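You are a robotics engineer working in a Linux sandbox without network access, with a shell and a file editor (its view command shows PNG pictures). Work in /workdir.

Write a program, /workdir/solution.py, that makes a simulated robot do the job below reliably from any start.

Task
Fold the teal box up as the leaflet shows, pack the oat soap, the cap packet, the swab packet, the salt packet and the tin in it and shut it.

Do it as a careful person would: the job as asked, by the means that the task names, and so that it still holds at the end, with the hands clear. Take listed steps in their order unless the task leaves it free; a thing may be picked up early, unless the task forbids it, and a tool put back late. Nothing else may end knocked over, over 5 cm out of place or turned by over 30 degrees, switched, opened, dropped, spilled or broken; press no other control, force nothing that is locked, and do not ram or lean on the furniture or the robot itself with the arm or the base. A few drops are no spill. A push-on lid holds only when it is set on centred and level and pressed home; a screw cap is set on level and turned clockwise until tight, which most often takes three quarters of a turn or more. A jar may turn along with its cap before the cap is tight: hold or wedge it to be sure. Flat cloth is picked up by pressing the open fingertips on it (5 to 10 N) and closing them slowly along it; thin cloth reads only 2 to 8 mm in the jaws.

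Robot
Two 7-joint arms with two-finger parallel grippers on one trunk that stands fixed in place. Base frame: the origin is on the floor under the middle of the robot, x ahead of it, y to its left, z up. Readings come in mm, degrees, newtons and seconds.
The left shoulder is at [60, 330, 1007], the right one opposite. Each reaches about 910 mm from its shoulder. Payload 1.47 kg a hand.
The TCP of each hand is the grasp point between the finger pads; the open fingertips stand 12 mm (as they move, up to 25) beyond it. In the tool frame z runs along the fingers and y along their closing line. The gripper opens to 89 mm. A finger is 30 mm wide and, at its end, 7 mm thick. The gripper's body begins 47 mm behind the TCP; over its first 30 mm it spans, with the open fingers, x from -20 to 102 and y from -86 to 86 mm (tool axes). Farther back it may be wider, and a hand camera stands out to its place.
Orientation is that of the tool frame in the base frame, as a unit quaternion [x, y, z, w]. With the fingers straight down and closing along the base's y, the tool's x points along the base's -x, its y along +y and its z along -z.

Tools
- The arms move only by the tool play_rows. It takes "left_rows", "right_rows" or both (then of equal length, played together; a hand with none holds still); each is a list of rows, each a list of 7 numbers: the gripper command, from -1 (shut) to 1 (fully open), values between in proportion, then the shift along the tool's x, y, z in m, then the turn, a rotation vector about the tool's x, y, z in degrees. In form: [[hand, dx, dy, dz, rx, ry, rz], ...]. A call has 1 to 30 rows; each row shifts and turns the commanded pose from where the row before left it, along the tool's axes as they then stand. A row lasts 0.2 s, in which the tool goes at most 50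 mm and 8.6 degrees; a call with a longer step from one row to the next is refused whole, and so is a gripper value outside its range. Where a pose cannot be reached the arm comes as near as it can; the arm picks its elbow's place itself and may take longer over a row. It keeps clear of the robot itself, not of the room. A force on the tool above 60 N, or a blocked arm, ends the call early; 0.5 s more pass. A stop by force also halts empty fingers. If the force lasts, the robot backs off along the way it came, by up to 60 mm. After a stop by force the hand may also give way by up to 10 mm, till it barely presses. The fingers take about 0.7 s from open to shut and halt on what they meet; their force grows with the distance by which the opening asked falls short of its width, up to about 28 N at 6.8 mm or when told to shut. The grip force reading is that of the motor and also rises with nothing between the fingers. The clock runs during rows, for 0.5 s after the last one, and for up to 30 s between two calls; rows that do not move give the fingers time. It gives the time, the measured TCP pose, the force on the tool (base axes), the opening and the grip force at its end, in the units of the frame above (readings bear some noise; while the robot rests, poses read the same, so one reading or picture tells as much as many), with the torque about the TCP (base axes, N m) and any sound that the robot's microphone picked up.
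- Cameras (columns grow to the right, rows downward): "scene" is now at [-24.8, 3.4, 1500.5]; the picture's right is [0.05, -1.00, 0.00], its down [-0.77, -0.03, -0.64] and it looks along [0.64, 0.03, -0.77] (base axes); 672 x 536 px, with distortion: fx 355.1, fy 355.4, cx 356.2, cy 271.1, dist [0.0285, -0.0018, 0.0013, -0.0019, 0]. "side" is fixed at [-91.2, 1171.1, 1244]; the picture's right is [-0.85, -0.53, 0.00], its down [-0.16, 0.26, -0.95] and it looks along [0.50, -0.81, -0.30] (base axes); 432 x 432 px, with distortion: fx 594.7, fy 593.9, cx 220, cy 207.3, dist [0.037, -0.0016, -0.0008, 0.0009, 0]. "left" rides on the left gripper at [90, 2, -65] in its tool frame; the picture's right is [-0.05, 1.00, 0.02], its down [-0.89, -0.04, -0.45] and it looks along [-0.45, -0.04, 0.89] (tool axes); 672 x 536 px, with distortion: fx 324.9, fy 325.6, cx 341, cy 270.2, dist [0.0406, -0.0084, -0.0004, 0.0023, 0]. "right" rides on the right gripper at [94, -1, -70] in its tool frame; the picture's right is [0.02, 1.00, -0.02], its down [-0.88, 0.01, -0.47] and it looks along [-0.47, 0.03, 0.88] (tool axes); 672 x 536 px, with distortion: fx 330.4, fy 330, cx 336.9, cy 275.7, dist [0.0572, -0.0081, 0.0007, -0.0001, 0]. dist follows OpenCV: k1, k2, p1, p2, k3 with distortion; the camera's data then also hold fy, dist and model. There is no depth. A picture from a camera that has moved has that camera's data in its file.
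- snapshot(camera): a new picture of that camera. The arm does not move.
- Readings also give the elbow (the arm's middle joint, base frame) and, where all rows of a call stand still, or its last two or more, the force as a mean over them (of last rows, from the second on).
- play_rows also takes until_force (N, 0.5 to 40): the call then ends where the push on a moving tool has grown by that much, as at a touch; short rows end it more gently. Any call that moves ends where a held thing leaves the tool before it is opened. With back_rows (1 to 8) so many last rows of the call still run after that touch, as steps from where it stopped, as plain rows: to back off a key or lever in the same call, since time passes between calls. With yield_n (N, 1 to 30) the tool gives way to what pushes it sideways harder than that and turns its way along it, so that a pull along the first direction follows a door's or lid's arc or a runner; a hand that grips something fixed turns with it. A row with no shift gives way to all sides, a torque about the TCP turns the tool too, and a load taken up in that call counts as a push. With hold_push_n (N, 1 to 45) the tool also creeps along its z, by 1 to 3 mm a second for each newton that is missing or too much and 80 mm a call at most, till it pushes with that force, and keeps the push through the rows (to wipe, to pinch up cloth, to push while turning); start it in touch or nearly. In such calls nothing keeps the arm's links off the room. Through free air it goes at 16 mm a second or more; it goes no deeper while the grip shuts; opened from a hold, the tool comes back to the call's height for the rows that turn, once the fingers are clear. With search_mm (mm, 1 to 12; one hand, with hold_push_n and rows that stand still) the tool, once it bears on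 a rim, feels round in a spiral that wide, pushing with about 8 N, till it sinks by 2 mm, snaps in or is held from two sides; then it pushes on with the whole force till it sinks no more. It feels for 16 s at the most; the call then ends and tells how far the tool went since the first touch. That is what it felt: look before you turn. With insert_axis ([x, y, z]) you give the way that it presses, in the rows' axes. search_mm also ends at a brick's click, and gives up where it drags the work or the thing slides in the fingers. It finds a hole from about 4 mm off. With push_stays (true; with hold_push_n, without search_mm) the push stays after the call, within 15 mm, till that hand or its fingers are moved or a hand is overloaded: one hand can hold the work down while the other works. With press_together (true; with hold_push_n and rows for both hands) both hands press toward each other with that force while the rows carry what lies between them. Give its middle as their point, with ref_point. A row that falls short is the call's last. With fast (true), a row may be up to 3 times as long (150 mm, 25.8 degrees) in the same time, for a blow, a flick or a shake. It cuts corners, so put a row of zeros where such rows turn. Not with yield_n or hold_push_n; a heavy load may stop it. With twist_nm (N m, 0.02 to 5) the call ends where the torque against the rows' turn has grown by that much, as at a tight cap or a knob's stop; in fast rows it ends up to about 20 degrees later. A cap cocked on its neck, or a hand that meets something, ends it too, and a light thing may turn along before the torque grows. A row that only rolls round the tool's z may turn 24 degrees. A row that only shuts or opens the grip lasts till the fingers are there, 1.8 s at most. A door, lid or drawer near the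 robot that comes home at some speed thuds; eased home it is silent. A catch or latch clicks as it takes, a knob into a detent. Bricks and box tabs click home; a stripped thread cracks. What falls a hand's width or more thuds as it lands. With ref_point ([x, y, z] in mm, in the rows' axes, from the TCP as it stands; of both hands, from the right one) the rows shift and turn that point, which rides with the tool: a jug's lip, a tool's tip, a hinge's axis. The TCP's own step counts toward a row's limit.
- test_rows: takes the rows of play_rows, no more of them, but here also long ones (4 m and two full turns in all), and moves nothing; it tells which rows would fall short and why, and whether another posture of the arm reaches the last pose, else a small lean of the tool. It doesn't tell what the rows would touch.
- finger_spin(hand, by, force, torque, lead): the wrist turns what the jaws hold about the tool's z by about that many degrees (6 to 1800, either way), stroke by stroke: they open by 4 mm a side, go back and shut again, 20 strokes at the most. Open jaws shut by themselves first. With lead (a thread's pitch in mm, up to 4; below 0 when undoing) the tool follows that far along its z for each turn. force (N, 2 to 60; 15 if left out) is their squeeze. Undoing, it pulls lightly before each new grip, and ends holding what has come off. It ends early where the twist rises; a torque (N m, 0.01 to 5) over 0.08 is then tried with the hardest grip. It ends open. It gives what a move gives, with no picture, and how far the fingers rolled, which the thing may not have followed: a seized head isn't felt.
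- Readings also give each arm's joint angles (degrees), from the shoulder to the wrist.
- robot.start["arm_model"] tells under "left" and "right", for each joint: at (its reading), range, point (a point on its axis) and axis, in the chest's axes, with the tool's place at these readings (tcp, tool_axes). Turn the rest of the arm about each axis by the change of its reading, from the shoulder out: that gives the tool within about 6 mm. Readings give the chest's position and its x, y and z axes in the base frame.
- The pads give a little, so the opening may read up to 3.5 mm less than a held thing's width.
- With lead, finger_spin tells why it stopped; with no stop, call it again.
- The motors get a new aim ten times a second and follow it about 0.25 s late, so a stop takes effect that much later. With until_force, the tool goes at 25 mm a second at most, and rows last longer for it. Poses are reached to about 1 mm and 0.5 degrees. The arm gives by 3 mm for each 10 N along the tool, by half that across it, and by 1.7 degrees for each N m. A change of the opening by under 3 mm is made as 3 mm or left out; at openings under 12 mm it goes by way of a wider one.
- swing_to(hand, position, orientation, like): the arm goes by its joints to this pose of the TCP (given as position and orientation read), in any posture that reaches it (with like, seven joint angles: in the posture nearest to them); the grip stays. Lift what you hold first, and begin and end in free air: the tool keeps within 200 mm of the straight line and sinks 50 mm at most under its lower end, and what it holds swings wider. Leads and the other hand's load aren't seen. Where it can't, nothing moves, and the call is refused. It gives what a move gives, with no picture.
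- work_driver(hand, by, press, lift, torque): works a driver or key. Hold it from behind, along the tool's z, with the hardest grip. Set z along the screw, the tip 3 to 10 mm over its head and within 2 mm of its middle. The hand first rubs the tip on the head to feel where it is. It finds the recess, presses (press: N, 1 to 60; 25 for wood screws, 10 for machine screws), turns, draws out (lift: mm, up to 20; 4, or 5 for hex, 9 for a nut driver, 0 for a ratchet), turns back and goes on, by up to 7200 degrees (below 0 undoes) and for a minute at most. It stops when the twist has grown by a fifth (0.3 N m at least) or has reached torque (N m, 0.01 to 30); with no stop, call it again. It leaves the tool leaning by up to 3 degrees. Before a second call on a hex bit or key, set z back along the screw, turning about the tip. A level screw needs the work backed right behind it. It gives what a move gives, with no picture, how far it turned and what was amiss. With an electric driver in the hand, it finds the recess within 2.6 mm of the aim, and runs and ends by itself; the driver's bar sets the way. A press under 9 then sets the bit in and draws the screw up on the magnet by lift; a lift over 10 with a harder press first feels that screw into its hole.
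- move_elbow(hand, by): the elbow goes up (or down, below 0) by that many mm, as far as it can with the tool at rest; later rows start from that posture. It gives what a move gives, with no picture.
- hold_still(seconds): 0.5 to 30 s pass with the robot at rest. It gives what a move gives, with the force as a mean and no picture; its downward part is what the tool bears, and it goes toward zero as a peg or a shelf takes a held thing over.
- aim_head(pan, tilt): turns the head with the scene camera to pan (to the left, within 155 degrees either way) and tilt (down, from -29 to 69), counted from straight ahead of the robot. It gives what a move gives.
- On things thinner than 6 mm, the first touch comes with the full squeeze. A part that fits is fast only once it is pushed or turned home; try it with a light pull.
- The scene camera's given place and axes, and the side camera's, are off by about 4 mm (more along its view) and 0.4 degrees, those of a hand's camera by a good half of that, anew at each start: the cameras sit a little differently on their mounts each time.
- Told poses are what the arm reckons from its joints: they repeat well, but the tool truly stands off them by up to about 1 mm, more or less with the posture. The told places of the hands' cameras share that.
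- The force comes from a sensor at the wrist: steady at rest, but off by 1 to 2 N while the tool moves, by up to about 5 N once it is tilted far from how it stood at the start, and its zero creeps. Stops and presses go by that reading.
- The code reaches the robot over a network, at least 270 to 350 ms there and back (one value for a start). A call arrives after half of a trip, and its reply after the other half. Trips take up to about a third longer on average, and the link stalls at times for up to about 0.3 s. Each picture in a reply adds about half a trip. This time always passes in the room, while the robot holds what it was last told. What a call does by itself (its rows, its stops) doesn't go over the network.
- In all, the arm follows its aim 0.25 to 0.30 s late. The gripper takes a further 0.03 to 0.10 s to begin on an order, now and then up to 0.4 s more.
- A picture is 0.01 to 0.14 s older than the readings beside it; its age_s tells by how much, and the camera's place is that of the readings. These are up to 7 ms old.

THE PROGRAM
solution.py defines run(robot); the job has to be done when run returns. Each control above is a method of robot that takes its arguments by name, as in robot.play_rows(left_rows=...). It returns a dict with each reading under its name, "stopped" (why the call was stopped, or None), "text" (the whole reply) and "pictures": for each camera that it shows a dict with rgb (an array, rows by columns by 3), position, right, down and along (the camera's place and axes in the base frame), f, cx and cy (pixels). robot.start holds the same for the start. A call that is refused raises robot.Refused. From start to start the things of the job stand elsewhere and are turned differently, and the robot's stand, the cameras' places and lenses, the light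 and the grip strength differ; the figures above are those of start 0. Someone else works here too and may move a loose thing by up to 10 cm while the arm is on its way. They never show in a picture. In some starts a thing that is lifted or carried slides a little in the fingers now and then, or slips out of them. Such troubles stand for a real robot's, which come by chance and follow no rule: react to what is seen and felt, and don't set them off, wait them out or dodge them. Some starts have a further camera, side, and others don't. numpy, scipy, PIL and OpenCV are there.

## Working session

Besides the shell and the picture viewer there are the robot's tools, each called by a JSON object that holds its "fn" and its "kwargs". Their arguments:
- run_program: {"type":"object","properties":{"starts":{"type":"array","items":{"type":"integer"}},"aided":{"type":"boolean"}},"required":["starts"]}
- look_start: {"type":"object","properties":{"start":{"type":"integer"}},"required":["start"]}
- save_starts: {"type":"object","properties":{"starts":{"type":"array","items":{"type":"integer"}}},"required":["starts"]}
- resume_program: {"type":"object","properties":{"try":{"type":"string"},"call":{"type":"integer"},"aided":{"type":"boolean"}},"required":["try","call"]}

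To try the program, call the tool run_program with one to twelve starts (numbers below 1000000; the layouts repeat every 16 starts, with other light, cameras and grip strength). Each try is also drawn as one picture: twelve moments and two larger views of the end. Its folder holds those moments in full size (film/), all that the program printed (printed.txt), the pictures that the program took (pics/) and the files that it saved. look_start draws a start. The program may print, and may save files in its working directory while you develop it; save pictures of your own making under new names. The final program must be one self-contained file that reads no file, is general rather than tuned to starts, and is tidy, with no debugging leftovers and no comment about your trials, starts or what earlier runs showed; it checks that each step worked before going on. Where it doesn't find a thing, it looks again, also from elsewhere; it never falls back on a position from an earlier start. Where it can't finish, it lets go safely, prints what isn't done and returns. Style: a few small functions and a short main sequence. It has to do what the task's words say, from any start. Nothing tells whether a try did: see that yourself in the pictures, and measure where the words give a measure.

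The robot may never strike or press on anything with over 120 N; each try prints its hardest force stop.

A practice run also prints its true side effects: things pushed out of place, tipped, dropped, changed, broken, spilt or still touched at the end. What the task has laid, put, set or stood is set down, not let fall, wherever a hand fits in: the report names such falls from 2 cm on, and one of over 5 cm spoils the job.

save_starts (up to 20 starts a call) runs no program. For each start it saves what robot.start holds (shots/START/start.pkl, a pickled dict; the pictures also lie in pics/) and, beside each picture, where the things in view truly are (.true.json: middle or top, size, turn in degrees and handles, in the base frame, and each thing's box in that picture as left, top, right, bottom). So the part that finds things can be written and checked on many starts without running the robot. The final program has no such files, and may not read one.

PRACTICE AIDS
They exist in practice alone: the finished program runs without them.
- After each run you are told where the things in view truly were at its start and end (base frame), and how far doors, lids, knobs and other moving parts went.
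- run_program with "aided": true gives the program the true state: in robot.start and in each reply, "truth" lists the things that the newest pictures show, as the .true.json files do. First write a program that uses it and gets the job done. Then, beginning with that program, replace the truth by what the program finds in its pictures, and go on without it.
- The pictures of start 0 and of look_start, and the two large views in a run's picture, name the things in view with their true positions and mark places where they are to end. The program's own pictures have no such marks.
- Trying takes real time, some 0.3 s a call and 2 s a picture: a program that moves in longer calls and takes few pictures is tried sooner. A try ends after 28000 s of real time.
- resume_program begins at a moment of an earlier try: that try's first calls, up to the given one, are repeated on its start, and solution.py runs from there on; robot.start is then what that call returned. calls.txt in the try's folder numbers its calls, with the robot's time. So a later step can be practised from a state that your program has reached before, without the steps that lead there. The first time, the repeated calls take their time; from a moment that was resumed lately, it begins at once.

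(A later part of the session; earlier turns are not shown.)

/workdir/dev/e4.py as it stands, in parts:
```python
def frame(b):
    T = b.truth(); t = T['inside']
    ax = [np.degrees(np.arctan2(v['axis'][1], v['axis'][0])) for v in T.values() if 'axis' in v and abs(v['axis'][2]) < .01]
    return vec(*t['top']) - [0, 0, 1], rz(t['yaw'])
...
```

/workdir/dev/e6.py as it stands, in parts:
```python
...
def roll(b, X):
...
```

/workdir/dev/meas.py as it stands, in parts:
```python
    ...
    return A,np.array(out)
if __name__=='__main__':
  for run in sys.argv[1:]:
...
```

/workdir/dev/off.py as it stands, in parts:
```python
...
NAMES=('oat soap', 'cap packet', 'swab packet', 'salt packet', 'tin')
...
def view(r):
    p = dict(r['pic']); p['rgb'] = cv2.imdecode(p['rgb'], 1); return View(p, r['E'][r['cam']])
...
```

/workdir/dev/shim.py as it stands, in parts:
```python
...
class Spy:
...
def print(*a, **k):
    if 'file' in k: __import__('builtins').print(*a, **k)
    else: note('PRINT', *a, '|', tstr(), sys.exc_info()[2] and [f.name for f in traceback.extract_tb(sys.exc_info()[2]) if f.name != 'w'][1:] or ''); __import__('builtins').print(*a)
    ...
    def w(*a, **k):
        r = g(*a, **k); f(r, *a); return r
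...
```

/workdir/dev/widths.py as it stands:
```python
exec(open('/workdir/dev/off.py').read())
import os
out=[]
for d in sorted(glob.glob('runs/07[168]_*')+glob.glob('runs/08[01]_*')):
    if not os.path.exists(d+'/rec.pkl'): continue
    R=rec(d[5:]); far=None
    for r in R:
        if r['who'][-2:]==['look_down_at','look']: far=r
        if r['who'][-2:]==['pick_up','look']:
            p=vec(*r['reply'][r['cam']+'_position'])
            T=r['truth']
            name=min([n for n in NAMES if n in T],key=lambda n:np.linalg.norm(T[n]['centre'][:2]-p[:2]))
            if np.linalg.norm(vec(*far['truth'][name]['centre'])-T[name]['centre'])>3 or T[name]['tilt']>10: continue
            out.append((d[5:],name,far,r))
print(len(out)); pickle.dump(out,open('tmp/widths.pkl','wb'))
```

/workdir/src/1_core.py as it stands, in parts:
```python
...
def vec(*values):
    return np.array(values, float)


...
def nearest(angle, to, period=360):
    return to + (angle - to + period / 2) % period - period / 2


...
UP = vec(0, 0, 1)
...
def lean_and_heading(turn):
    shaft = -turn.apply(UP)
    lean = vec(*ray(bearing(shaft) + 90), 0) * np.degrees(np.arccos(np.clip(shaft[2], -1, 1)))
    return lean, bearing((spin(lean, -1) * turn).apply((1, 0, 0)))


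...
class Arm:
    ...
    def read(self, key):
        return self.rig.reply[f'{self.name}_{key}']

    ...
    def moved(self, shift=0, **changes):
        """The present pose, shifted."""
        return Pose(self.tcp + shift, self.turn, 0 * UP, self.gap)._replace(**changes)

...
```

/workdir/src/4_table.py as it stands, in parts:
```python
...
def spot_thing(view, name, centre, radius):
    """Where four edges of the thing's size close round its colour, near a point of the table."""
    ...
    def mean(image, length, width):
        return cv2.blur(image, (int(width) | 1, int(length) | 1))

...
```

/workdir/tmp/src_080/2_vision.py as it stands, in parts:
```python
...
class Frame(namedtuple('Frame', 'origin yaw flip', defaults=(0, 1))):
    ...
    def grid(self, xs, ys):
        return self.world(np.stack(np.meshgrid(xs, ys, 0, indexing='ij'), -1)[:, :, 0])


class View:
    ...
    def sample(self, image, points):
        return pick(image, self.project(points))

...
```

{"fn": "run_program", "kwargs": {"starts": [308,310,313,304,306,312,319], "aided": true}}

```text
start 308: the program ran to its end; ended at 1535 s after 733 calls; force stops 0; side effects: none; picture: runs/086_start308/film.png
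truly, at the start (base frame, mm): teal box middle [592.0, -180.0, 738.0], turned 9.0 degrees; oat soap middle [724.0, 234.0, 747.0], turned -143.0 degrees; teal box inside top [591.0, -179.0, 739.0], turned 9.0 degrees; cap packet middle [424.0, -362.0, 746.0], turned 85.0 degrees; swab packet middle [567.0, 217.0, 746.0], turned 88.0 degrees; salt packet middle [560.0, -439.0, 747.0], turned 28.0 degrees; tin middle [611.0, -552.0, 747.0], turned -173.0 degrees; teal box left lid wing middle [456.0, 30.0, 738.0], turned to 0.0 degrees (shut 90.0, open 0.0); teal box lid flap middle [541.0, 147.0, 738.0], turned to 0.0 degrees (shut 90.0, open 0.0); teal box lid middle [557.0, 42.0, 738.0], turned to 0.0 degrees (shut 90.0, open 0.0); teal box left front ear middle [500.0, -310.0, 738.0], turned to -0.0 degrees (shut 90.0, open 0.0); teal box left back ear middle [465.0, -85.0, 738.0], turned to 0.0 degrees (shut 90.0, open 0.0); teal box back wall middle [574.0, -67.0, 738.0], turned to -0.0 degrees (shut 90.0, open 0.0); teal box left side middle [482.0, -197.0, 738.0], turned to -0.0 degrees (shut 90.0, open 0.0); teal box right lid wing middle [657.0, 61.0, 738.0], turned to 0.0 degrees (shut 90.0, open 0.0); teal box front wall middle [609.0, -293.0, 738.0], turned to -0.0 degrees (shut 90.0, open 0.0)
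truly, at the end (base frame, mm): teal box middle [507.0, -121.0, 738.0], turned -5.0 degrees; oat soap middle [455.0, -143.0, 749.0], turned -96.0 degrees; teal box inside top [507.0, -120.0, 739.0], turned -5.0 degrees; cap packet middle [477.0, -67.0, 748.0], turned 84.0 degrees; swab packet middle [502.0, -150.0, 748.0], turned -96.0 degrees; salt packet middle [548.0, -152.0, 749.0], turned 85.0 degrees; tin middle [546.0, -75.0, 749.0], turned 115.0 degrees
truly, parts that move: teal box left lid wing turns from 90 (shut) to 0 (open) degrees: 0 at the start, 0 to 162.6 on the way, 95.2 at the end; teal box lid flap turns from 90 (shut) to 0 (open) degrees: 0 at the start, 0 to 102.5 on the way, 86.7 at the end; teal box lid turns from 90 (shut) to 0 (open) degrees: 0 at the start, -1.4 to 93.4 on the way, 93.4 at the end; teal box left front ear turns from 90 (shut) to 0 (open) degrees: -0 at the start, -49.6 to 156.3 on the way, 89.6 at the end; teal box left back ear turns from 90 (shut) to 0 (open) degrees: 0 at the start, -49.5 to 161.6 on the way, 90.9 at the end; teal box back wall turns from 90 (shut) to 0 (open) degrees: -0 at the start, -0.1 to 90.5 on the way, 88.7 at the end; teal box left side turns from 90 (shut) to 0 (open) degrees: -0 at the start, -0 to 155.1 on the way, 90.6 at the end; teal box right lid wing turns from 90 (shut) to 0 (open) degrees: 0 at the start, 0 to 164.2 on the way, 96.1 at the end
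A step went wrong: the jaws missed the cap packet.
The box is folded, packed and shut.

start 310: the program ran to its end; ended at 1421 s after 705 calls; force stops 0; side effects: guest cap broken; picture: runs/086_start310/film.png
truly, at the start (base frame, mm): teal box middle [436.0, 95.0, 739.0], turned 148.0 degrees; oat soap middle [443.0, 344.0, 748.0], turned 109.0 degrees; teal box inside top [435.0, 94.0, 740.0], turned 148.0 degrees; cap packet middle [556.0, 359.0, 747.0], turned -136.0 degrees; swab packet middle [576.0, -490.0, 747.0], turned 170.0 degrees; salt packet middle [702.0, -255.0, 748.0], turned 19.0 degrees; tin middle [408.0, -312.0, 748.0], turned 176.0 degrees; teal box right front ear middle [402.0, 250.0, 739.0], turned to -0.0 degrees (shut 90.0, open 0.0); teal box front wall middle [496.0, 192.0, 739.0], turned to -0.0 degrees (shut 90.0, open 0.0); teal box wall top middle [511.0, 217.0, 739.0], turned to -0.0 degrees (shut 90.0, open 0.0); teal box inner wall middle [527.0, 242.0, 739.0], turned to -0.0 degrees (shut 90.0, open 0.0); teal box left lid wing middle [402.0, -153.0, 739.0], turned to 0.0 degrees (shut 90.0, open 0.0); teal box right side middle [342.0, 153.0, 739.0], turned to -0.0 degrees (shut 90.0, open 0.0); teal box left back ear middle [470.0, -59.0, 739.0], turned to 0.0 degrees (shut 90.0, open 0.0); teal box left front ear middle [590.0, 134.0, 739.0], turned to -0.0 degrees (shut 90.0, open 0.0); teal box left side middle [530.0, 37.0, 739.0], turned to -0.0 degrees (shut 90.0, open 0.0)
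truly, at the end (base frame, mm): teal box middle [396.0, 130.0, 739.0], turned 179.0 degrees; oat soap middle [345.0, 159.0, 750.0], turned 89.0 degrees; teal box inside top [396.0, 129.0, 740.0], turned 179.0 degrees; cap packet middle [358.0, 76.0, 749.0], turned -91.0 degrees; swab packet middle [395.0, 155.0, 749.0], turned -91.0 degrees; salt packet middle [446.0, 154.0, 750.0], turned 88.0 degrees; tin middle [431.0, 79.0, 750.0], turned -14.0 degrees; teal box wall top middle [398.0, 215.0, 793.0], turned to 87.2 degrees (shut 90.0, open 0.0)
truly, parts that move: teal box right front ear turns from 90 (shut) to 0 (open) degrees: -0 at the start, -46.8 to 153.7 on the way, 89.6 at the end; teal box front wall turns from 90 (shut) to 0 (open) degrees: -0 at the start, -0 to 90.8 on the way, 89.5 at the end; teal box wall top turns from 90 (shut) to 0 (open) degrees: -0 at the start, -0.2 to 98.9 on the way, 87.2 at the end; teal box inner wall turns from 90 (shut) to 0 (open) degrees: -0 at the start, -0 to 106.1 on the way, 92 at the end; teal box left lid wing turns from 90 (shut) to 0 (open) degrees: 0 at the start, 0 to 163.8 on the way, 95.6 at the end; teal box right side turns from 90 (shut) to 0 (open) degrees: -0 at the start, -0 to 154.4 on the way, 89.9 at the end; teal box left back ear turns from 90 (shut) to 0 (open) degrees: 0 at the start, -45.7 to 158.7 on the way, 89.5 at the end; teal box left front ear turns from 90 (shut) to 0 (open) degrees: -0 at the start, -45.7 to 150.1 on the way, 89.6 at the end
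A step went wrong: stopped in row 7 (left hand): the held thing left the tool; the commanded pose is now the measured one.
The box is folded, packed and shut.

start 313: the program ran to its end; ended at 1588 s after 761 calls; force stops 0; side effects: none; picture: runs/086_start313/film.png
truly, at the start (base frame, mm): teal box middle [449.0, -39.0, 751.0], turned -33.0 degrees; oat soap middle [455.0, 338.0, 760.0], turned -133.0 degrees; teal box inside top [450.0, -38.0, 752.0], turned -33.0 degrees; cap packet middle [406.0, -273.0, 759.0], turned 86.0 degrees; swab packet middle [621.0, -317.0, 759.0], turned -74.0 degrees; salt packet middle [375.0, 253.0, 760.0], turned 125.0 degrees; tin middle [541.0, -389.0, 759.0], turned 123.0 degrees; teal box right front ear middle [479.0, -195.0, 751.0], turned to -0.0 degrees (shut 90.0, open 0.0); teal box inner wall middle [355.0, -183.0, 751.0], turned to -0.0 degrees (shut 90.0, open 0.0); teal box wall top middle [371.0, -159.0, 751.0], turned to -0.0 degrees (shut 90.0, open 0.0); teal box front wall middle [387.0, -135.0, 751.0], turned to -0.0 degrees (shut 90.0, open 0.0); teal box right side middle [542.0, -100.0, 751.0], turned to -0.0 degrees (shut 90.0, open 0.0); teal box left front ear middle [295.0, -74.0, 751.0], turned to -0.0 degrees (shut 90.0, open 0.0); teal box left back ear middle [419.0, 116.0, 751.0], turned to 0.0 degrees (shut 90.0, open 0.0); teal box left side middle [357.0, 22.0, 751.0], turned to -0.0 degrees (shut 90.0, open 0.0); teal box back wall middle [512.0, 56.0, 751.0], turned to -0.0 degrees (shut 90.0, open 0.0)
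truly, at the end (base frame, mm): teal box middle [426.0, -123.0, 751.0], turned -1.0 degrees; oat soap middle [378.0, -148.0, 762.0], turned 88.0 degrees; teal box inside top [426.0, -122.0, 752.0], turned -1.0 degrees; cap packet middle [393.0, -72.0, 761.0], turned 89.0 degrees; swab packet middle [429.0, -150.0, 761.0], turned -91.0 degrees; salt packet middle [468.0, -152.0, 762.0], turned 90.0 degrees; tin middle [462.0, -76.0, 761.0], turned -28.0 degrees
truly, parts that move: teal box right front ear turns from 90 (shut) to 0 (open) degrees: -0 at the start, -36.7 to 162.1 on the way, 89.6 at the end; teal box inner wall turns from 90 (shut) to 0 (open) degrees: -0 at the start, -0 to 106.5 on the way, 90.7 at the end; teal box wall top turns from 90 (shut) to 0 (open) degrees: -0 at the start, -0 to 89.2 on the way, 88.5 at the end; teal box front wall turns from 90 (shut) to 0 (open) degrees: -0 at the start, -0 to 90.9 on the way, 89.5 at the end; teal box right side turns from 90 (shut) to 0 (open) degrees: -0 at the start, -0 to 152.2 on the way, 89.9 at the end; teal box left front ear turns from 90 (shut) to 0 (open) degrees: -0 at the start, -47.9 to 159.4 on the way, 89.6 at the end; teal box left back ear turns from 90 (shut) to 0 (open) degrees: 0 at the start, -47.8 to 156.1 on the way, 89.5 at the end; teal box left side turns from 90 (shut) to 0 (open) degrees: -0 at the start, -0 to 154.6 on the way, 90 at the end
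A step went wrong: stopped in row 21 (right hand): the held thing left the tool; the commanded pose is now the measured one.
The box is folded, packed and shut.

start 304: the program ran to its end; ended at 1620 s after 807 calls; force stops 0; side effects: none; picture: runs/086_start304/film.png
truly, at the start (base frame, mm): teal box middle [584.0, 24.0, 744.0], turned 27.0 degrees; oat soap middle [700.0, 462.0, 752.0], turned 68.0 degrees; teal box inside top [583.0, 25.0, 745.0], turned 27.0 degrees; cap packet middle [617.0, -381.0, 752.0], turned -132.0 degrees; swab packet middle [457.0, 432.0, 752.0], turned 65.0 degrees; salt packet middle [766.0, -243.0, 753.0], turned 56.0 degrees; tin middle [596.0, -233.0, 752.0], turned 86.0 degrees; teal box left front ear middle [538.0, -127.0, 744.0], turned to -0.0 degrees (shut 90.0, open 0.0); teal box inner wall middle [662.0, -129.0, 744.0], turned to -0.0 degrees (shut 90.0, open 0.0); teal box wall top middle [649.0, -103.0, 744.0], turned to -0.0 degrees (shut 90.0, open 0.0); teal box front wall middle [636.0, -77.0, 744.0], turned to -0.0 degrees (shut 90.0, open 0.0); teal box left lid wing middle [389.0, 181.0, 744.0], turned to 0.0 degrees (shut 90.0, open 0.0); teal box lid middle [481.0, 224.0, 744.0], turned to 0.0 degrees (shut 90.0, open 0.0); teal box left back ear middle [434.0, 75.0, 744.0], turned to 0.0 degrees (shut 90.0, open 0.0); teal box back wall middle [531.0, 126.0, 744.0], turned to -0.0 degrees (shut 90.0, open 0.0); teal box left side middle [485.0, -26.0, 744.0], turned to -0.0 degrees (shut 90.0, open 0.0)
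truly, at the end (base frame, mm): teal box middle [437.0, -123.0, 744.0], turned -1.0 degrees; oat soap middle [390.0, -151.0, 754.0], turned 90.0 degrees; teal box inside top [437.0, -122.0, 745.0], turned -1.0 degrees; cap packet middle [403.0, -71.0, 754.0], turned 179.0 degrees; swab packet middle [437.0, -148.0, 754.0], turned -90.0 degrees; salt packet middle [481.0, -151.0, 755.0], turned 89.0 degrees; tin middle [472.0, -73.0, 754.0], turned 64.0 degrees
truly, parts that move: teal box left front ear turns from 90 (shut) to 0 (open) degrees: -0 at the start, -27.7 to 160.8 on the way, 89.6 at the end; teal box inner wall turns from 90 (shut) to 0 (open) degrees: -0 at the start, -0 to 103.1 on the way, 92 at the end; teal box wall top turns from 90 (shut) to 0 (open) degrees: -0 at the start, -0.2 to 98.9 on the way, 87.2 at the end; teal box front wall turns from 90 (shut) to 0 (open) degrees: -0 at the start, -0 to 93.3 on the way, 89.5 at the end; teal box left lid wing turns from 90 (shut) to 0 (open) degrees: 0 at the start, 0 to 161.9 on the way, 94.9 at the end; teal box lid turns from 90 (shut) to 0 (open) degrees: 0 at the start, -1.4 to 93.8 on the way, 93.8 at the end; teal box left back ear turns from 90 (shut) to 0 (open) degrees: 0 at the start, -27.7 to 166 on the way, 91.4 at the end; teal box back wall turns from 90 (shut) to 0 (open) degrees: -0 at the start, -0.1 to 90.6 on the way, 88 at the end
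A step went wrong: the oat soap has moved.
A step went wrong: the oat soap has moved.
A step went wrong: the salt packet has moved.
The box is folded, packed and shut.

start 306: the program ran to its end; ended at 1610 s after 756 calls; force stops 0; side effects: none; picture: runs/086_start306/film.png
truly, at the start (base frame, mm): teal box middle [537.0, -25.0, 740.0], turned 31.0 degrees; oat soap middle [438.0, 391.0, 748.0], turned 14.0 degrees; teal box inside top [536.0, -24.0, 741.0], turned 31.0 degrees; cap packet middle [702.0, -275.0, 748.0], turned 3.0 degrees; swab packet middle [844.0, -213.0, 748.0], turned 38.0 degrees; salt packet middle [504.0, -289.0, 748.0], turned 47.0 degrees; tin middle [569.0, 357.0, 748.0], turned -33.0 degrees; teal box lid middle [422.0, 169.0, 740.0], turned to -0.0 degrees (shut 90.0, open 0.0); teal box right lid wing middle [508.0, 223.0, 740.0], turned to 0.0 degrees (shut 90.0, open 0.0); teal box back wall middle [479.0, 73.0, 740.0], turned to -0.0 degrees (shut 90.0, open 0.0); teal box left lid wing middle [333.0, 120.0, 740.0], turned to 0.0 degrees (shut 90.0, open 0.0); teal box lid flap middle [368.0, 260.0, 740.0], turned to 0.0 degrees (shut 90.0, open 0.0); teal box right back ear middle [574.0, 129.0, 740.0], turned to 0.0 degrees (shut 90.0, open 0.0); teal box left back ear middle [384.0, 17.0, 740.0], turned to 0.0 degrees (shut 90.0, open 0.0); teal box right side middle [632.0, 31.0, 740.0], turned to -0.0 degrees (shut 90.0, open 0.0); teal box left side middle [441.0, -81.0, 740.0], turned to 0.0 degrees (shut 90.0, open 0.0)
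truly, at the end (base frame, mm): teal box middle [509.0, -236.0, 740.0], turned 3.0 degrees; oat soap middle [463.0, -263.0, 750.0], turned -87.0 degrees; teal box inside top [509.0, -235.0, 741.0], turned 3.0 degrees; cap packet middle [474.0, -185.0, 750.0], turned -88.0 degrees; swab packet middle [509.0, -264.0, 750.0], turned -87.0 degrees; salt packet middle [556.0, -260.0, 750.0], turned 93.0 degrees; tin middle [542.0, -181.0, 750.0], turned -129.0 degrees; teal box left front ear middle [460.0, -324.0, 766.0], turned to 89.6 degrees (shut 90.0, open 0.0); teal box wall top middle [514.0, -321.0, 794.0], turned to 87.4 degrees (shut 90.0, open 0.0); teal box front wall middle [514.0, -323.0, 767.0], turned to 89.5 degrees (shut 90.0, open 0.0); teal box inner wall middle [514.0, -318.0, 767.0], turned to 91.8 degrees (shut 90.0, open 0.0)
truly, parts that move: teal box lid turns from 90 (shut) to 0 (open) degrees: -0 at the start, -1.5 to 50.2 on the way, 22.5 at the end; teal box right lid wing turns from 90 (shut) to 0 (open) degrees: 0 at the start, 0 to 165.1 on the way, 96.7 at the end; teal box back wall turns from 90 (shut) to 0 (open) degrees: -0 at the start, -0.1 to 90.5 on the way, 38.9 at the end; teal box left lid wing turns from 90 (shut) to 0 (open) degrees: 0 at the start, 0 to 163.4 on the way, 95.8 at the end; teal box lid flap turns from 90 (shut) to 0 (open) degrees: 0 at the start, 0 to 98.5 on the way, 51.4 at the end; teal box right back ear turns from 90 (shut) to 0 (open) degrees: 0 at the start, -37.3 to 156.6 on the way, 87.9 at the end; teal box left back ear turns from 90 (shut) to 0 (open) degrees: 0 at the start, -49.7 to 158.3 on the way, 90.5 at the end; teal box right side turns from 90 (shut) to 0 (open) degrees: -0 at the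 start, -0 to 152.4 on the way, 89.2 at the end
A step went wrong: the lid sprang open again.
A step went wrong: the box is not as expected.
A step went wrong: the box is not as expected.
A step went wrong: the box is not as expected.
A step went wrong: the box is not as expected.
Not done: shut the lid

start 312: the program ran to its end; ended at 1403 s after 678 calls; force stops 0; side effects: none; picture: runs/086_start312/film.png
truly, at the start (base frame, mm): teal box middle [576.0, -74.0, 738.0], turned 16.0 degrees; oat soap middle [600.0, -467.0, 747.0], turned -50.0 degrees; teal box inside top [576.0, -73.0, 739.0], turned 16.0 degrees; cap packet middle [456.0, -390.0, 746.0], turned -156.0 degrees; swab packet middle [830.0, 393.0, 746.0], turned 108.0 degrees; salt packet middle [698.0, -293.0, 747.0], turned 106.0 degrees; tin middle [624.0, 461.0, 747.0], turned -101.0 degrees; teal box left lid wing middle [416.0, 118.0, 738.0], turned to 0.0 degrees (shut 90.0, open 0.0); teal box lid middle [514.0, 142.0, 738.0], turned to 0.0 degrees (shut 90.0, open 0.0); teal box lid flap middle [485.0, 244.0, 738.0], turned to 0.0 degrees (shut 90.0, open 0.0); teal box left front ear middle [501.0, -214.0, 738.0], turned to -0.0 degrees (shut 90.0, open 0.0); teal box left back ear middle [439.0, 5.0, 738.0], turned to 0.0 degrees (shut 90.0, open 0.0); teal box back wall middle [545.0, 36.0, 738.0], turned to -0.0 degrees (shut 90.0, open 0.0); teal box right lid wing middle [611.0, 173.0, 738.0], turned to 0.0 degrees (shut 90.0, open 0.0); teal box left side middle [470.0, -104.0, 738.0], turned to -0.0 degrees (shut 90.0, open 0.0); teal box right back ear middle [651.0, 65.0, 738.0], turned to 0.0 degrees (shut 90.0, open 0.0)
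truly, at the end (base frame, mm): teal box middle [476.0, -124.0, 738.0], turned 0.0 degrees; oat soap middle [432.0, -151.0, 749.0], turned -90.0 degrees; teal box inside top [476.0, -123.0, 739.0], turned 0.0 degrees; cap packet middle [442.0, -72.0, 748.0], turned 180.0 degrees; swab packet middle [476.0, -153.0, 748.0], turned 89.0 degrees; salt packet middle [522.0, -153.0, 749.0], turned 89.0 degrees; tin middle [511.0, -77.0, 749.0], turned 160.0 degrees
truly, parts that move: teal box left lid wing turns from 90 (shut) to 0 (open) degrees: 0 at the start, 0 to 159.5 on the way, 93.4 at the end; teal box lid turns from 90 (shut) to 0 (open) degrees: 0 at the start, -1.4 to 93.2 on the way, 93.2 at the end; teal box lid flap turns from 90 (shut) to 0 (open) degrees: 0 at the start, 0 to 103.5 on the way, 86.7 at the end; teal box left front ear turns from 90 (shut) to 0 (open) degrees: -0 at the start, -44.1 to 156.8 on the way, 89.6 at the end; teal box left back ear turns from 90 (shut) to 0 (open) degrees: 0 at the start, -44 to 159.8 on the way, 89.5 at the end; teal box back wall turns from 90 (shut) to 0 (open) degrees: -0 at the start, -0.2 to 90.5 on the way, 87.8 at the end; teal box right lid wing turns from 90 (shut) to 0 (open) degrees: 0 at the start, 0 to 162.1 on the way, 94.6 at the end; teal box left side turns from 90 (shut) to 0 (open) degrees: -0 at the start, -0 to 153.8 on the way, 89.5 at the end
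The box is folded, packed and shut.

start 319: the program ran to its end; ended at 1541 s after 754 calls; force stops 0; side effects: none; picture: runs/086_start319/film.png
truly, at the start (base frame, mm): teal box middle [593.0, -50.0, 739.0], turned 29.0 degrees; oat soap middle [484.0, 389.0, 747.0], turned 43.0 degrees; teal box inside top [592.0, -49.0, 740.0], turned 29.0 degrees; cap packet middle [708.0, -395.0, 747.0], turned -154.0 degrees; swab packet middle [813.0, 369.0, 747.0], turned 36.0 degrees; salt packet middle [781.0, -259.0, 747.0], turned -27.0 degrees; tin middle [514.0, -382.0, 748.0], turned 158.0 degrees; teal box left front ear middle [551.0, -203.0, 739.0], turned to -0.0 degrees (shut 90.0, open 0.0); teal box lid middle [484.0, 147.0, 739.0], turned to 0.0 degrees (shut 90.0, open 0.0); teal box left lid wing middle [394.0, 101.0, 739.0], turned to 0.0 degrees (shut 90.0, open 0.0); teal box left side middle [496.0, -103.0, 739.0], turned to -0.0 degrees (shut 90.0, open 0.0); teal box wall top middle [662.0, -176.0, 739.0], turned to -0.0 degrees (shut 90.0, open 0.0); teal box inner wall middle [676.0, -201.0, 739.0], turned to -0.0 degrees (shut 90.0, open 0.0); teal box front wall middle [648.0, -150.0, 739.0], turned to -0.0 degrees (shut 90.0, open 0.0); teal box back wall middle [538.0, 50.0, 739.0], turned to -0.0 degrees (shut 90.0, open 0.0); teal box left back ear middle [441.0, -4.0, 739.0], turned to 0.0 degrees (shut 90.0, open 0.0)
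truly, at the end (base frame, mm): teal box middle [464.0, -121.0, 739.0], turned -5.0 degrees; oat soap middle [417.0, -145.0, 749.0], turned -95.0 degrees; teal box inside top [464.0, -120.0, 740.0], turned -5.0 degrees; cap packet middle [435.0, -68.0, 749.0], turned -95.0 degrees; swab packet middle [460.0, -151.0, 749.0], turned -95.0 degrees; salt packet middle [508.0, -153.0, 749.0], turned -95.0 degrees; tin middle [502.0, -72.0, 750.0], turned 135.0 degrees
truly, parts that move: teal box left front ear turns from 90 (shut) to 0 (open) degrees: -0 at the start, -50.2 to 156.9 on the way, 89.6 at the end; teal box lid turns from 90 (shut) to 0 (open) degrees: 0 at the start, -1.9 to 93.8 on the way, 93.8 at the end; teal box left lid wing turns from 90 (shut) to 0 (open) degrees: 0 at the start, 0 to 163.6 on the way, 95.7 at the end; teal box left side turns from 90 (shut) to 0 (open) degrees: -0 at the start, -0 to 155.2 on the way, 91 at the end; teal box wall top turns from 90 (shut) to 0 (open) degrees: -0 at the start, -0.3 to 99.2 on the way, 88 at the end; teal box inner wall turns from 90 (shut) to 0 (open) degrees: -0 at the start, -0 to 101.7 on the way, 91.2 at the end; teal box front wall turns from 90 (shut) to 0 (open) degrees: -0 at the start, -0 to 90.7 on the way, 89.5 at the end; teal box back wall turns from 90 (shut) to 0 (open) degrees: -0 at the start, -0.2 to 90.5 on the way, 87.9 at the end
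A step went wrong: stopped in row 18 (right hand): the held thing left the tool; the commanded pose is now the measured one.
A step went wrong: stopped in row 6 (right hand): the held thing left the tool; the commanded pose is now the measured one.
The box is folded, packed and shut.
```

```bash
cd /workdir; grep -h -E ' grip |crack|missed' runs/086_start308/log.txt runs/086_start310/log.txt | cut -c1-140; echo; grep -h ' grip ' runs/086_start3{13,04,06,12,19}/log.txt | cut -d']' -f2 | sort | awk '{printf "%s %s N%s s%s; ", $2, $(NF-8), $(NF-2), $NF}'; echo; grep -B8 -A3 'jaws missed' runs/086_start308/detail.txt | sed -E 's/ q\[[^]]*\]//' | cut -c1-100
```

```text
[33 t86] grip cap packet est 50.1 asked 46.6 gap 49.3 N 4.1 ('s', 3.4)
[58 t138] grip swab packet est 31.8 asked 28.0 gap 29.3 N 4.5 ('s', 4.0)
[76 t176] grip oat soap est 61.0 asked 57.5 gap 59.2 N 3.5 ('s', 2.5)
[96 t217] grip salt packet est 52.3 asked 48.8 gap 51.9 N 6.7 ('s', 4.2)
[504 t1088] PRINT A step went wrong: the jaws missed the cap packet. | fS=89 fFE=90 FW=90 WT=88 IW=92 nS=91 nFE=90 ['pack', 'move_thing', 'm
[538 t1142] grip cap packet est 50.1 asked 46.6 gap 48.4 N 4.1 ('s', 3.4)
[559 t1186] grip tin est 45.1 asked 43.8 gap 47.3 N 17.6 ('s', 4.2)
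[583 t1238] grip swab packet est 31.8 asked 28.3 gap 29.3 N 3.2 ('s', 3.7)
[609 t1297] grip oat soap est 61.0 asked 57.5 gap 59.2 N 3.3 ('s', 2.5)
[633 t1350] grip salt packet est 50.4 asked 49.9 gap 51.9 N 5.4 ('s', 3.1)
[33 t79]   !! ['move_thing', 'pick_up'] heard: crack
[33 t79] grip cap packet est 46.7 asked 43.2 gap 45.5 N 9.4 ('s', 6.8)
[53 t120] grip tin est 42.0 asked 40.5 gap 43.9 N 18.1 ('s', 3.5)
[77 t168] grip oat soap est 61.0 asked 59.2 gap 61.6 N 7.6 ('s', 3.8)
[505 t1019] grip cap packet est 46.7 asked 43.2 gap 45.5 N 9.7 ('s', 6.8)
[529 t1069] grip tin est 42.0 asked 40.8 gap 43.9 N 18.0 ('s', 3.2)
[555 t1122] grip swab packet est 35.2 asked 31.7 gap 34.3 N 8.6 ('s', 3.3)
[579 t1179] grip oat soap est 61.0 asked 57.5 gap 60.8 N 14.0 ('s', 5.5)
[602 t1228] grip salt packet est 56.1 asked 56.1 gap 58.5 N 7.2 ('s', 2.9)

cap 50.1 N7.3 s3.4); cap 50.1 N6.8 s3.4); cap 50.1 N6.2 s3.4); cap 50.1 N4.6 s3.4); cap 50.1 N6.9 s3.4); cap 50.1 N7.7 s3.4); cap 50.1 N8.2 s3.4); cap 50.1 N8.3 s3.4); cap 50.1 N2.6 s1.4); cap 50.1 N3.2 s1.4); oat 58.8 N4.4 s2.7); oat 58.8 N7.8 s3.7); oat 61.0 N8.2 s4.5); oat 61.0 N9.7 s4.5); oat 63.1 N7.9 s5.4); oat 65.3 N6.9 s4.2); oat 65.3 N7.2 s4.2); salt 52.3 N12.9 s5.2); salt 54.2 N7.3 s3.3); salt 54.2 N8.1 s3.5); salt 54.2 N2.3 s1.8); salt 56.1 N5.8 s3.4); salt 56.1 N10.2 s4.4); salt 56.1 N11.2 s4.4); salt 56.1 N11.9 s4.4); salt 58.0 N12.6 s5.5); salt 58.0 N6.9 s3.7); swab 31.8 N7.8 s3.7); swab 31.8 N8.1 s3.7); swab 32.9 N7.5 s4.4); swab 32.9 N5.8 s2.6); swab 35.2 N3.9 s2.3); swab 35.2 N5.4 s2.3); swab 36.4 N5.1 s3.1); swab 36.4 N5.6 s3.1); swab 73.6 N3.9 s2.9); swab 73.6 N5.8 s2.9); tin 40.5 N15.6 s4.0); tin 40.5 N17.5 s4.0); tin 40.5 N17.7 s4.0); tin 40.5 N17.9 s4.0); tin 40.5 N18.4 s4.0); tin 40.5 N3.1 s3.2); tin 40.5 N3.5 s3.2);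 tin 43.6 N17.9 s2.9); tin 45.1 N17.8 s3.7); tin 45.1 N17.2 s3.4); tin 45.1 N17.9 s3.4); 
497 t1074 pick_up/feel_to R [ -33. -378.8 1.4] F[-0.8 0.8 -0.3] g73 fS=89 fFE=90 FW=90 WT=88 IW=92 n
498 t1076 move_thing/pick_up R [ -32.9 -378.8 1.4] F[-0.9 0.7 -0.4] g47 fS=89 fFE=90 FW=90 WT=88 IW=
499 t1078 move_thing/pick_up R [ -32.9 -378.8 1.4] F[-0.8 0.7 -0.2] g44 fS=89 fFE=90 FW=90 WT=88 IW=
500 t1079 move_thing/pick_up R [ -32.9 -378.8 1.4] F[-1. 0.6 -0.3] g41 fS=89 fFE=90 FW=90 WT=88 IW=9
501 t1081 move_thing/pick_up R [ -32.9 -378.8 1.4] F[-0.9 0.6 -0.3] g38 fS=89 fFE=90 FW=90 WT=88 IW=
502 t1083 move_thing/set_down R [ -32.9 -378.8 1.4] F[-1. 0.6 -0.3] g47 fS=89 fFE=90 FW=90 WT=88 IW=
503 t1085 move_thing/set_down R [ -32.6 -379.1 61.8] F[-0.9 0.6 -0.6] g47 fS=89 fFE=90 FW=90 WT=88 I
504 t1088 set_down/rise R [ -32.5 -379.3 261.5] F[-0.7 0.5 -1.2] g47 fFE=90 FW=90 WT=88 IW=92 nFE=90
[504 t1088] PRINT A step went wrong: the jaws missed the cap packet. | fS=89 fFE=90 FW=90 WT=88 IW=9
505 t1091 park/settle R [-131.7 -458.3 311.9] F[-0.9 0.6 -0.9] g47  (array([-0.7,  0.2,  0.1]), -0.1
508 t1096 stand_by/settle R [ 0.3 -140.3 240.3] F[-0.6 0.4 -0.5] g47 fS=89 fFE=90 fBE=92 FW=90 WT=88
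510 t1100 stand_by/settle L [ -0.2 291.2 240.2] F[-0.1 0.1 0. ] g0 fFE=90 FW=90 WT=88 IW=92 fW=96 FL
```

```bash
cd /workdir && awk '/===== shut/{f=1} f' runs/086_start306/detail.txt | sed -E 's/ q\[[^]]*\]//; s/ (fS|nS|fFE|nFE|WT|IW)=[-0-9?]*//g' | cut -c1-190 | head -60
```

```text
[659 t1413] ===== shut lid
660 t1418 stand_by/settle L [ 0.3 404.5 240. ] F[0.2 0.1 0.1] g74 FW=90 fW=97 FL=52 nW=96 (array([-0. , -0. ,  1.2]), 0.6, 0)
662 t1424 hold_ridge/visit R [ 0.1 -135.4 80. ] F[0.3 0.7 0.7] g0 FW=90 FL=52 nBE=90 (array([-0. , -0. ,  1.2]), 0.6, 0)
663 t1425 visit/feel_to R [ 0.1 -134.8 71.9] F[0.1 0.6 0.7] g0 FW=90 FL=52 nBE=90 (array([-0. , -0. ,  1.2]), 0.6, 0)
664 t1428 hold_ridge/feel_to R [ 0.1 -90.3 60.2] F[0.3 0.8 0.8] g0 FW=90 FL=52 nBE=90 (array([-0. , -0. ,  1.2]), 0.6, 0)
665 t1429 press/bear R [ -2.6 -91.4 55.8] F[0.5 0.8 0.7] g0 FW=90 FL=52 nBE=90 (array([-0. , -0. ,  1.2]), 0.6, 0)
666 t1431 press/bear R [ -2.4 -91.5 53.8] F[1.3 0.9 4.9] g0 FW=90 FL=52 nBE=90 (array([-0. , -0. ,  1.2]), 0.6, 0)
667 t1432 press/bear R [ -2.4 -91.5 53.6] F[-0.3 0.8 9.4] g0 FW=90 FL=52 nBE=90 (array([-0. , -0. ,  1.2]), 0.6, 0)
[670 t1432] locate 0.02 815 [-0.6  0. ] 0.4 err [ 0.6 -0.1  1.2] 0.2 0
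671 t1441 persist/shut L [ 0.1 235.6 94.2] F[-0.6 2.9 -0.9] g0 FW=90 fW=97 FL=52 nW=96 (array([ 0.6, -0.1,  1.2]), 0.2, 0)
672 t1448 persist/shut L [ 0.8 94.4 62.9] F[-0.5 5. 2.7] g0 fBE=90 FW=90 BW=90 LID=11 nBE=90 (array([ 1.5, -2.1,  1.2]), 0.2, 0)
673 t1451 persist/shut L [ 1.4 85.2 58.5] F[-0.1 3.1 4.6] g0 fBE=90 FW=90 BW=90 LID=48 nBE=90 (array([ 1.4, -3.1,  1.2]), 0.2, 0)
674 t1454 shut/tuck_flap R [ -0.2 -169.7 74.6] F[0.1 0.7 0.6] g0 fBE=90 FW=90 BW=90 LID=50 fW=97 nBE=90 nW=96 (array([ 1.5, -3.1,  1.2]), -0.8, 0)
675 t1457 tuck_flap/rock L [ 0.3 85.7 55.5] F[-0. 1.6 -0.2] g0 fBE=88 FW=90 BW=55 LID=27 nBE=90 (array([  3.5, -62.3,   1.2]), 1.2, 0)
676 t1459 press/bear L [-3.8 89. 42.9] F[ 0.1 1.4 -0.3] g0 fBE=88 FW=90 BW=53 LID=27 nBE=90 (array([  3.5, -62.3,   1.2]), 1.2, 0)
677 t1461 press/bear L [-7.7 93. 30.3] F[-0.1 1.5 -0.1] g0 fBE=88 FW=90 BW=51 LID=27 nBE=90 (array([  3.5, -62.3,   1.2]), 1.2, 0)
678 t1462 press/bear L [-12.6 95.9 17.5] F[ 0.2 1.7 -0.1] g0 fBE=88 FW=90 BW=49 LID=26 nBE=90 (array([  3.5, -62.3,   1.2]), 1.2, 0)
679 t1464 press/bear L [-14.8 99.8 5.5] F[-0.4 2.1 1.3] g0 fBE=88 FW=90 BW=47 LID=25 nBE=90 (array([  3.5, -62.3,   1.2]), 1.2, 0)
680 t1466 press/bear L [-14.8 99.8 5.4] F[-1. 1.6 18. ] g0 fBE=88 FW=90 BW=47 LID=25 nBE=90 (array([  3.5, -62.3,   1.2]), 1.2, 0)
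681 t1472 tuck_flap/feel_to R [ -0.3 -93.1 58.2] F[0.4 0.5 0.5] g0 FW=90 BW=47 LID=25 nBE=90 (array([  3.5, -62.3,   1.2]), 1.2, 0)
682 t1477 tuck_flap/rock L [-15.4 99.2 2.1] F[ 2.8 -1.9 9.5] g0 FW=90 BW=58 nBE=90 (array([  3.5, -62.3,   1.2]), 1.2, 0)
683 t1479 shut/tuck_flap R [ -0.2 -162.7 56.5] F[0. 0.5 0.6] g0 fBE=88 FW=90 BW=58 LID=26 nBE=90 (array([  3.5, -62.3,   1.2]), 1.2, 0)
684 t1483 tuck_flap/rock L [-15.8 99.9 0.1] F[ 2.5 -1.6 7.6] g0 fBE=88 FW=90 BW=63 LID=28 nBE=90 (array([  3.4, -64.3,   1.2]), 1.2, 0)
685 t1485 shut/tuck_flap L [-19. 103. 34.2] F[ 0.1 0.4 -0.3] g0 fBE=88 FW=90 BW=61 LID=28 nBE=90 (array([  3.4, -64.3,   1.2]), 1.2, 0)
686 t1492 persist/shut L [ 0.5 -0.5 51.7] F[0.3 0.3 0. ] g0 fBE=89 FW=90 BW=75 LID=35 nBE=90 (array([   7.8, -118.6,    1.2]), 0.2, 0)
687 t1494 persist/shut L [ 0.6 -0.5 51.7] F[0.3 0.3 0.1] g0 fBE=89 FW=90 BW=75 LID=35 nBE=90 (array([   7.8, -118.6,    1.2]), 0.2, 0)
688 t1497 persist/shut L [ 1.5 -0.1 82.2] F[ 0.3 0.3 -0.3] g0 FW=90 BW=72 LID=34 nBE=90 nW=96 (array([   7.8, -118.6,    1.2]), 0.2, 0)
689 t1499 lift/rise L [ 1.4 -0.4 200.2] F[0.4 0.3 0.2] g0 FW=90 LID=31 FL=51 (array([   7.8, -118.6,    1.2]), 0.2, 0)
690 t1501 lift/rise R [ 0.6 -163. 131.2] F[0.1 0.5 0.7] g0 FW=90 LID=31 fW=97 FL=51 nW=96 (array([   7.8, -118.6,    1.2]), 0.2, 0)
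691 t1502 overlook/stand_by R [ -0.4 -140.1 238.8] F[0.1 0.6 0.3] g0 fBE=88 BW=63 LID=31 fW=97 FL=51 nBE=90 nW=96 (array([   7.8, -118.6,    1.2]), 0.2, 0)
692 t1505 stand_by/settle R [ 0.1 -139.9 239.5] F[0.1 0.5 0.7] g0 fBE=88 BW=63 LID=31 fW=97 FL=51 nBE=90 nW=96 (array([   7.8, -118.6,    1.2]), 0.2, 0)
694 t1509 overlook/stand_by L [ -1.7 290.3 241.5] F[ 0.1 -0. -0.3] g0 FW=90 LID=22 fW=97 FL=51 nW=96 (array([   7.8, -118.6,    1.2]), 0.2, 0)
695 t1512 stand_by/settle L [ -0.1 289.4 240. ] F[0. 0.2 0. ] g0 FW=90 LID=22 fW=97 FL=51 nW=96 (array([   7.8, -118.6,    1.2]), 0.2, 0)
[699 t1513] locate 0.57 364 [  4.5 -15.2] 1.5 err [   0.6 -103.4    1.2] -1.3 0
[699 t1513] locate 0.57 364 [  4.5 -15.2] 1.5 err [   0.6 -103.4    1.2] -1.3 0
[699 t1513] PRINT A step went wrong: the lid sprang open again. | FW=90 LID=22 fW=97 FL=51 nW=96 ['shut']
700 t1517 withdraw/rise L [ 3.6 304.8 261.1] F[ 0.2 -0.1 -0.3] g0 FW=90 LID=22 fW=97 FL=51 nW=96 (array([   0.6, -103.4,    1.2]), -1.3, 0)
701 t1519 park/settle L [-118. 702.8 311. ] F[ 0.3 -0.1 -0.1] g0 FW=90 LID=22 fW=97 FL=51 nW=96 (array([   0.6, -103.4,    1.2]), -1.3, 0)
703 t1522 withdraw/rise R [ -7.6 -124.7 261.7] F[0.2 0.7 0.8] g0 FW=90 LID=22 fW=97 FL=51 nW=96 (array([   0.6, -103.4,    1.2]), -1.3, 0)
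704 t1525 park/settle R [-201.5 -413.5 311.2] F[0.1 0.5 0.7] g0 FW=90 (array([   0.6, -103.4,    1.2]), -1.3, 0)
707 t1531 stand_by/settle R [ -2.5 -140.6 241.1] F[0.6 0. 0.7] g0 fBE=88 BW=39 LID=22 fW=97 FL=51 nW=96 (array([-75.3,  -7. ,   1.2]), -73.3, 0)
709 t1537 stand_by/settle L [ -0.1 290. 239.6] F[ 0.4 -0. -0.1] g0 fBE=88 BW=39 LID=22 fW=97 FL=51 nW=96 (array([-75.3,  -7. ,   1.2]), -73.3, 0)
[713 t1538] locate 0.8 56 [-3.7  1. ] 2.7 err [-71.9  -4.6   1.2] -76.0 0
[713 t1538] PRINT A step went wrong: the box is not as expected. | fBE=88 BW=39 LID=22 fW=97 FL=51 nW=96 ['resume', 'search', 'overlook', 'locate']
714 t1542 withdraw/rise R [ 0.1 -139.7 260.4] F[ 0.4 -0. 0.7] g0 fBE=88 BW=39 LID=22 fW=97 FL=51 nW=96 (array([-75.3,  -7. ,   1.2]), -73.3, 0)
715 t1546 park/settle R [-432.9 88.7 311.5] F[0.6 0.2 0.5] g0 fBE=88 BW=39 LID=22 fW=97 FL=51 nBE=90 nW=96 (array([-75.3,  -7. ,   1.2]), -73.3, 0)
717 t1548 withdraw/rise L [ 0.1 290.3 261.3] F[-0.1 -0.1 -0.3] g0 BW=39 LID=22 fW=97 FL=51 nBE=90 nW=96 (array([-75.3,  -7. ,   1.2]), -73.3, 0)
718 t1553 park/settle L [654. 355.3 311.3] F[ 0.3 -0. -0.2] g0 FW=90 (array([-75.3,  -7. ,   1.2]), -73.3, 0)
721 t1558 stand_by/settle R [ 0.2 -142.1 239.3] F[ 0.2 -0.7 0.5] g0 fBE=88 BW=39 LID=22 fW=97 FL=51 nBE=90 nW=96 (array([-33. ,  74.6,   1.2]), 34.7, 0)
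[725 t1559] locate 0.9 94 [-0.6  2.7] 2.2 err [-29.6  73.    1.2] 32.5 0
[725 t1559] PRINT A step went wrong: the box is not as expected. | fBE=88 BW=39 LID=22 fW=97 FL=51 nBE=90 nW=96 ['resume', 'search', 'overlook', 'locate']
726 t1564 withdraw/rise R [ -0.2 -140.5 261.8] F[ 0.2 -0.7 0.6] g0 fBE=88 BW=39 LID=22 fW=97 FL=51 nBE=90 nW=96 (array([-33. ,  74.6,   1.2]), 34.7, 0)
727 t1567 park/settle R [-51.2 445.6 311.6] F[ 0.2 -0.8 0.6] g0 FW=90 (array([-33. ,  74.6,   1.2]), 34.7, 0)
730 t1572 stand_by/settle R [ -0.5 -140.5 240.4] F[-0.2 -1.2 1.1] g0 fBE=88 BW=39 LID=22 fW=97 FL=51 nBE=90 nW=96 (array([71.2, 75.9,  1.2]), -13.3, 0)
[734 t1574] locate 1.01 140 [12.3 11.5] 16.1 err [74.4 45.5  1.2] -29.4 0
[734 t1574] measure back wall 106.5 | fBE=88 BW=39 LID=22 fW=97 FL=51 nBE=90 nW=96
[734 t1574] measure lid 54.0 | fBE=88 BW=39 LID=22 fW=97 FL=51 nBE=90 nW=96
[737 t1574] locate 0.97 139 [-1.5 -0.2] -0.0 err [75.9 45.7  1.2] -29.4 0
[737 t1574] PRINT A step went wrong: the box is not as expected. | fBE=88 BW=39 LID=22 fW=97 FL=51 nBE=90 nW=96 ['resume', 'search', 'locate']
738 t1583 withdraw/rise R [ -54.2 -142.1 260.9] F[-0.4 -0.3 0.6] g0 fBE=88 BW=39 LID=22 fW=97 FL=51 nBE=90 nW=96 (array([74.4, 45.5,  1.2]), -29.4, 0)
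```

```bash
cd /workdir && sed -i "s#runs/08\[01\]_\*#runs/08[016]_*#" dev/widths.py && python3 dev/widths.py && cat > tmp/w8.py <<'E'
exec(open('/workdir/dev/off.py').read())
from multiprocessing import Pool
cv2.setNumThreads(1)
D=pickle.load(open('tmp/widths.pkl','rb'))
def job(i):
    run,name,far,near=D[i]; t=near['truth'][name]
    c=vec(*t['centre'][:2],far['site'][0][0][2]); v=view(near)
    a=spot_thing(view(far),name,c+(3.3,-2.6,0),60); b=spot_thing(v,name,a.frame.origin,60)
    ims=[v.sample(v.rgb,b.frame.moved(19*UP,q).grid(np.arange(0,55.1,.25),np.arange(-10,10.1,1))).mean(1) for q in (0,180,90,270)]
    head=lean_and_heading(Rot.from_quat(near['reply'][near['cam']+'_orientation']))[1]
    ends=abs(nearest(head-b.frame.yaw,0,180))>45
    return dict(run=run,n=near['n'],name=name,true=sorted(t['size'][:2])[::-1],h=t['size'][2],far=(a.length,a.width),near=(b.length,b.width),ends=ends,prof=ims,score=b.score)
pickle.dump(Pool(2).map(job,[i for i,d in enumerate(D) if d[1]!='tin']),open('tmp/w8.pkl','wb'))
E
time python3 tmp/w8.py; cat > tmp/w9.py <<'E'
exec(open('/workdir/dev/off.py').read())
from scipy.ndimage import median_filter
W=pickle.load(open('tmp/w8.pkl','rb')); ys=np.arange(0,55.1,.25)
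def lines(w,k,mode):
    r=[]
    for p,e in zip(w['prof'],np.repeat(w['far'],2)):
        g=np.log(p+20).mean(1)
        if mode=='med': s=abs(g-median_filter(g,k))
        if mode=='sym': a,b=g-np.roll(g,k),g-np.roll(g,-k); s=abs(a+b)-1.5*abs(a-b)
        if mode=='pol': g=g*(1 if 'salt' in w['name'] else -1); a,b=g-np.roll(g,k),g-np.roll(g,-k); s=(a+b)-1.5*abs(a-b)
        r.append(ys[np.argmax(s-9*(abs(ys-e/2+2.5)>3.5))])
    return vec(*r)
if __name__=='__main__':
 for k,mode in (11,'med'),(5,'sym'),(5,'pol'),(4,'pol'):
  print(k,mode)
  for n in NAMES[:4]:
    Q=[w for w in W if w['name']==n]
    e=[(lines(w,k,mode).sum()/.878/sum(w['true'])-1)*w['true'][1-w['ends']] for w in Q]
    print('  ',n.ljust(12),len(Q),np.percentile(e,(0,2,5,25,50,75,95,98,100)))
E
python3 tmp/w9.py
```

```text
417
11 med
   oat soap     81 [-5.5 -1.9 -0.8 -0.1  0.6  1.1  2.   2.3  2.4]
   cap packet   90 [-3.4 -2.2 -2.  -1.2 -0.7 -0.5  0.3  1.3  2.4]
   swab packet  77 [-1.7 -1.1 -0.6  0.1  0.4  0.8  1.7  2.4  3.1]
   salt packet  84 [-6.8 -2.4 -1.   0.   0.5  0.8  1.7  2.3  3. ]
5 sym
   oat soap     81 [-5.5 -2.3 -0.8 -0.2  0.5  1.1  2.2  3.3  4.4]
   cap packet   90 [-3.2 -2.9 -2.5 -1.  -0.5 -0.   1.5  1.8  7.2]
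   swab packet  77 [-2.5 -2.  -1.2  0.2  0.5  1.   2.2  2.5  3.3]
   salt packet  84 [-6.8 -4.9 -1.2 -0.1  0.3  0.8  1.8  2.2  2.6]
5 pol
   oat soap     81 [-7.4 -3.4 -0.8 -0.3  0.4  0.8  2.4  3.3  4.4]
   cap packet   90 [-3.6 -3.2 -3.1 -1.2 -0.9 -0.5  2.2  2.9  6.5]
   swab packet  77 [-2.1 -1.7 -0.9  0.   0.2  0.5  1.5  2.2  2.6]
   salt packet  84 [-6.7 -4.9 -1.6 -0.4  0.2  0.6  1.7  1.8  2.2]
4 pol
   oat soap     81 [-7.2 -3.3 -0.9 -0.3  0.4  1.   2.3  3.   4.1]
   cap packet   90 [-3.6 -3.4 -2.8 -1.2 -0.7 -0.5  1.7  2.8  6.7]
   swab packet  77 [-2.3 -1.8 -1.1  0.1  0.2  0.4  1.2  1.8  2.3]
   salt packet  84 [-6.7 -2.7 -1.  -0.2  0.2  0.6  1.5  1.7  2.2]
real	1m24.181s
user	2m36.742s
sys	0m3.498s
```

```bash
cd /workdir && rm tmp/widths.pkl; for r in runs/08[016]_*; do grep -E -B2 -A3 'shut/tuck_flap . . -?[01]\.[0-9]* -1(69|70)' $r/detail.txt | head -7 | awk -v r=${r:5} 'BEGIN{printf r" "} {match($0,/LID=[0-9]*/); l=substr($0,RSTART+4,RLENGTH-4); match($0,/array\([^)]*/); split(substr($0,RSTART+7,RLENGTH-8),a,","); printf "%s(%d) ", l, a[2]} END{print ""}'; done
```

```text
080_start212 16(-1) (-1) 53(-2) 51(-4) 67(-5) 70(-5) 
080_start230 23(1) (0) 62(0) 67(0) 68(0) 68(0) 
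080_start241 (0) (0) 57(0) (0) 58(-3) (0) 
080_start243 26(2) (2) 56(0) 60(0) 71(0) 72(0) 
080_start245 25(1) (1) 59(0) 62(0) 68(0) 70(0) 
080_start247 19(0) 53(0) 55(-1) 60(-1) 70(-1) 70(-1) 
080_start250 18(0) 50(0) 53(-1) 55(-3) 72(-2) 73(-2) 
080_start253 24(1) (1) 55(0) 59(0) 68(0) 68(0) 
081_start304 
081_start305 
081_start306 
081_start308 
081_start310 
081_start312 
081_start313 
081_start315 22(2) (2) 55(0) 58(0) 72(0) 72(0) 
081_start316 
081_start318 15(-1) 52(-1) 54(-1) 61(-1) 69(-1) 70(-1) 
081_start319 
081_start333 16(-1) 52(-1) 54(-1) 58(-1) 67(-1) 69(-1) 
086_start304 16(1) 52(1) 54(0) 58(0) 69(0) 68(0) 
086_start306 11(-2) 48(-3) 50(-3) 27(-62) 27(-62) 27(-62) 
086_start308 18(0) (0) 59(0) 64(0) 69(0) 69(0) 
086_start310 21(1) (1) 57(0) 58(-2) 69(-2) 69(-2) 
086_start312 24(0) (0) 59(0) 62(0) 68(0) 68(0) 
086_start313 13(-1) (-2) 51(-4) 55(-4) 70(-4) 71(-4) 
086_start319 30(3) (3) 62(2) 64(1) 68(1) 68(1) 
```

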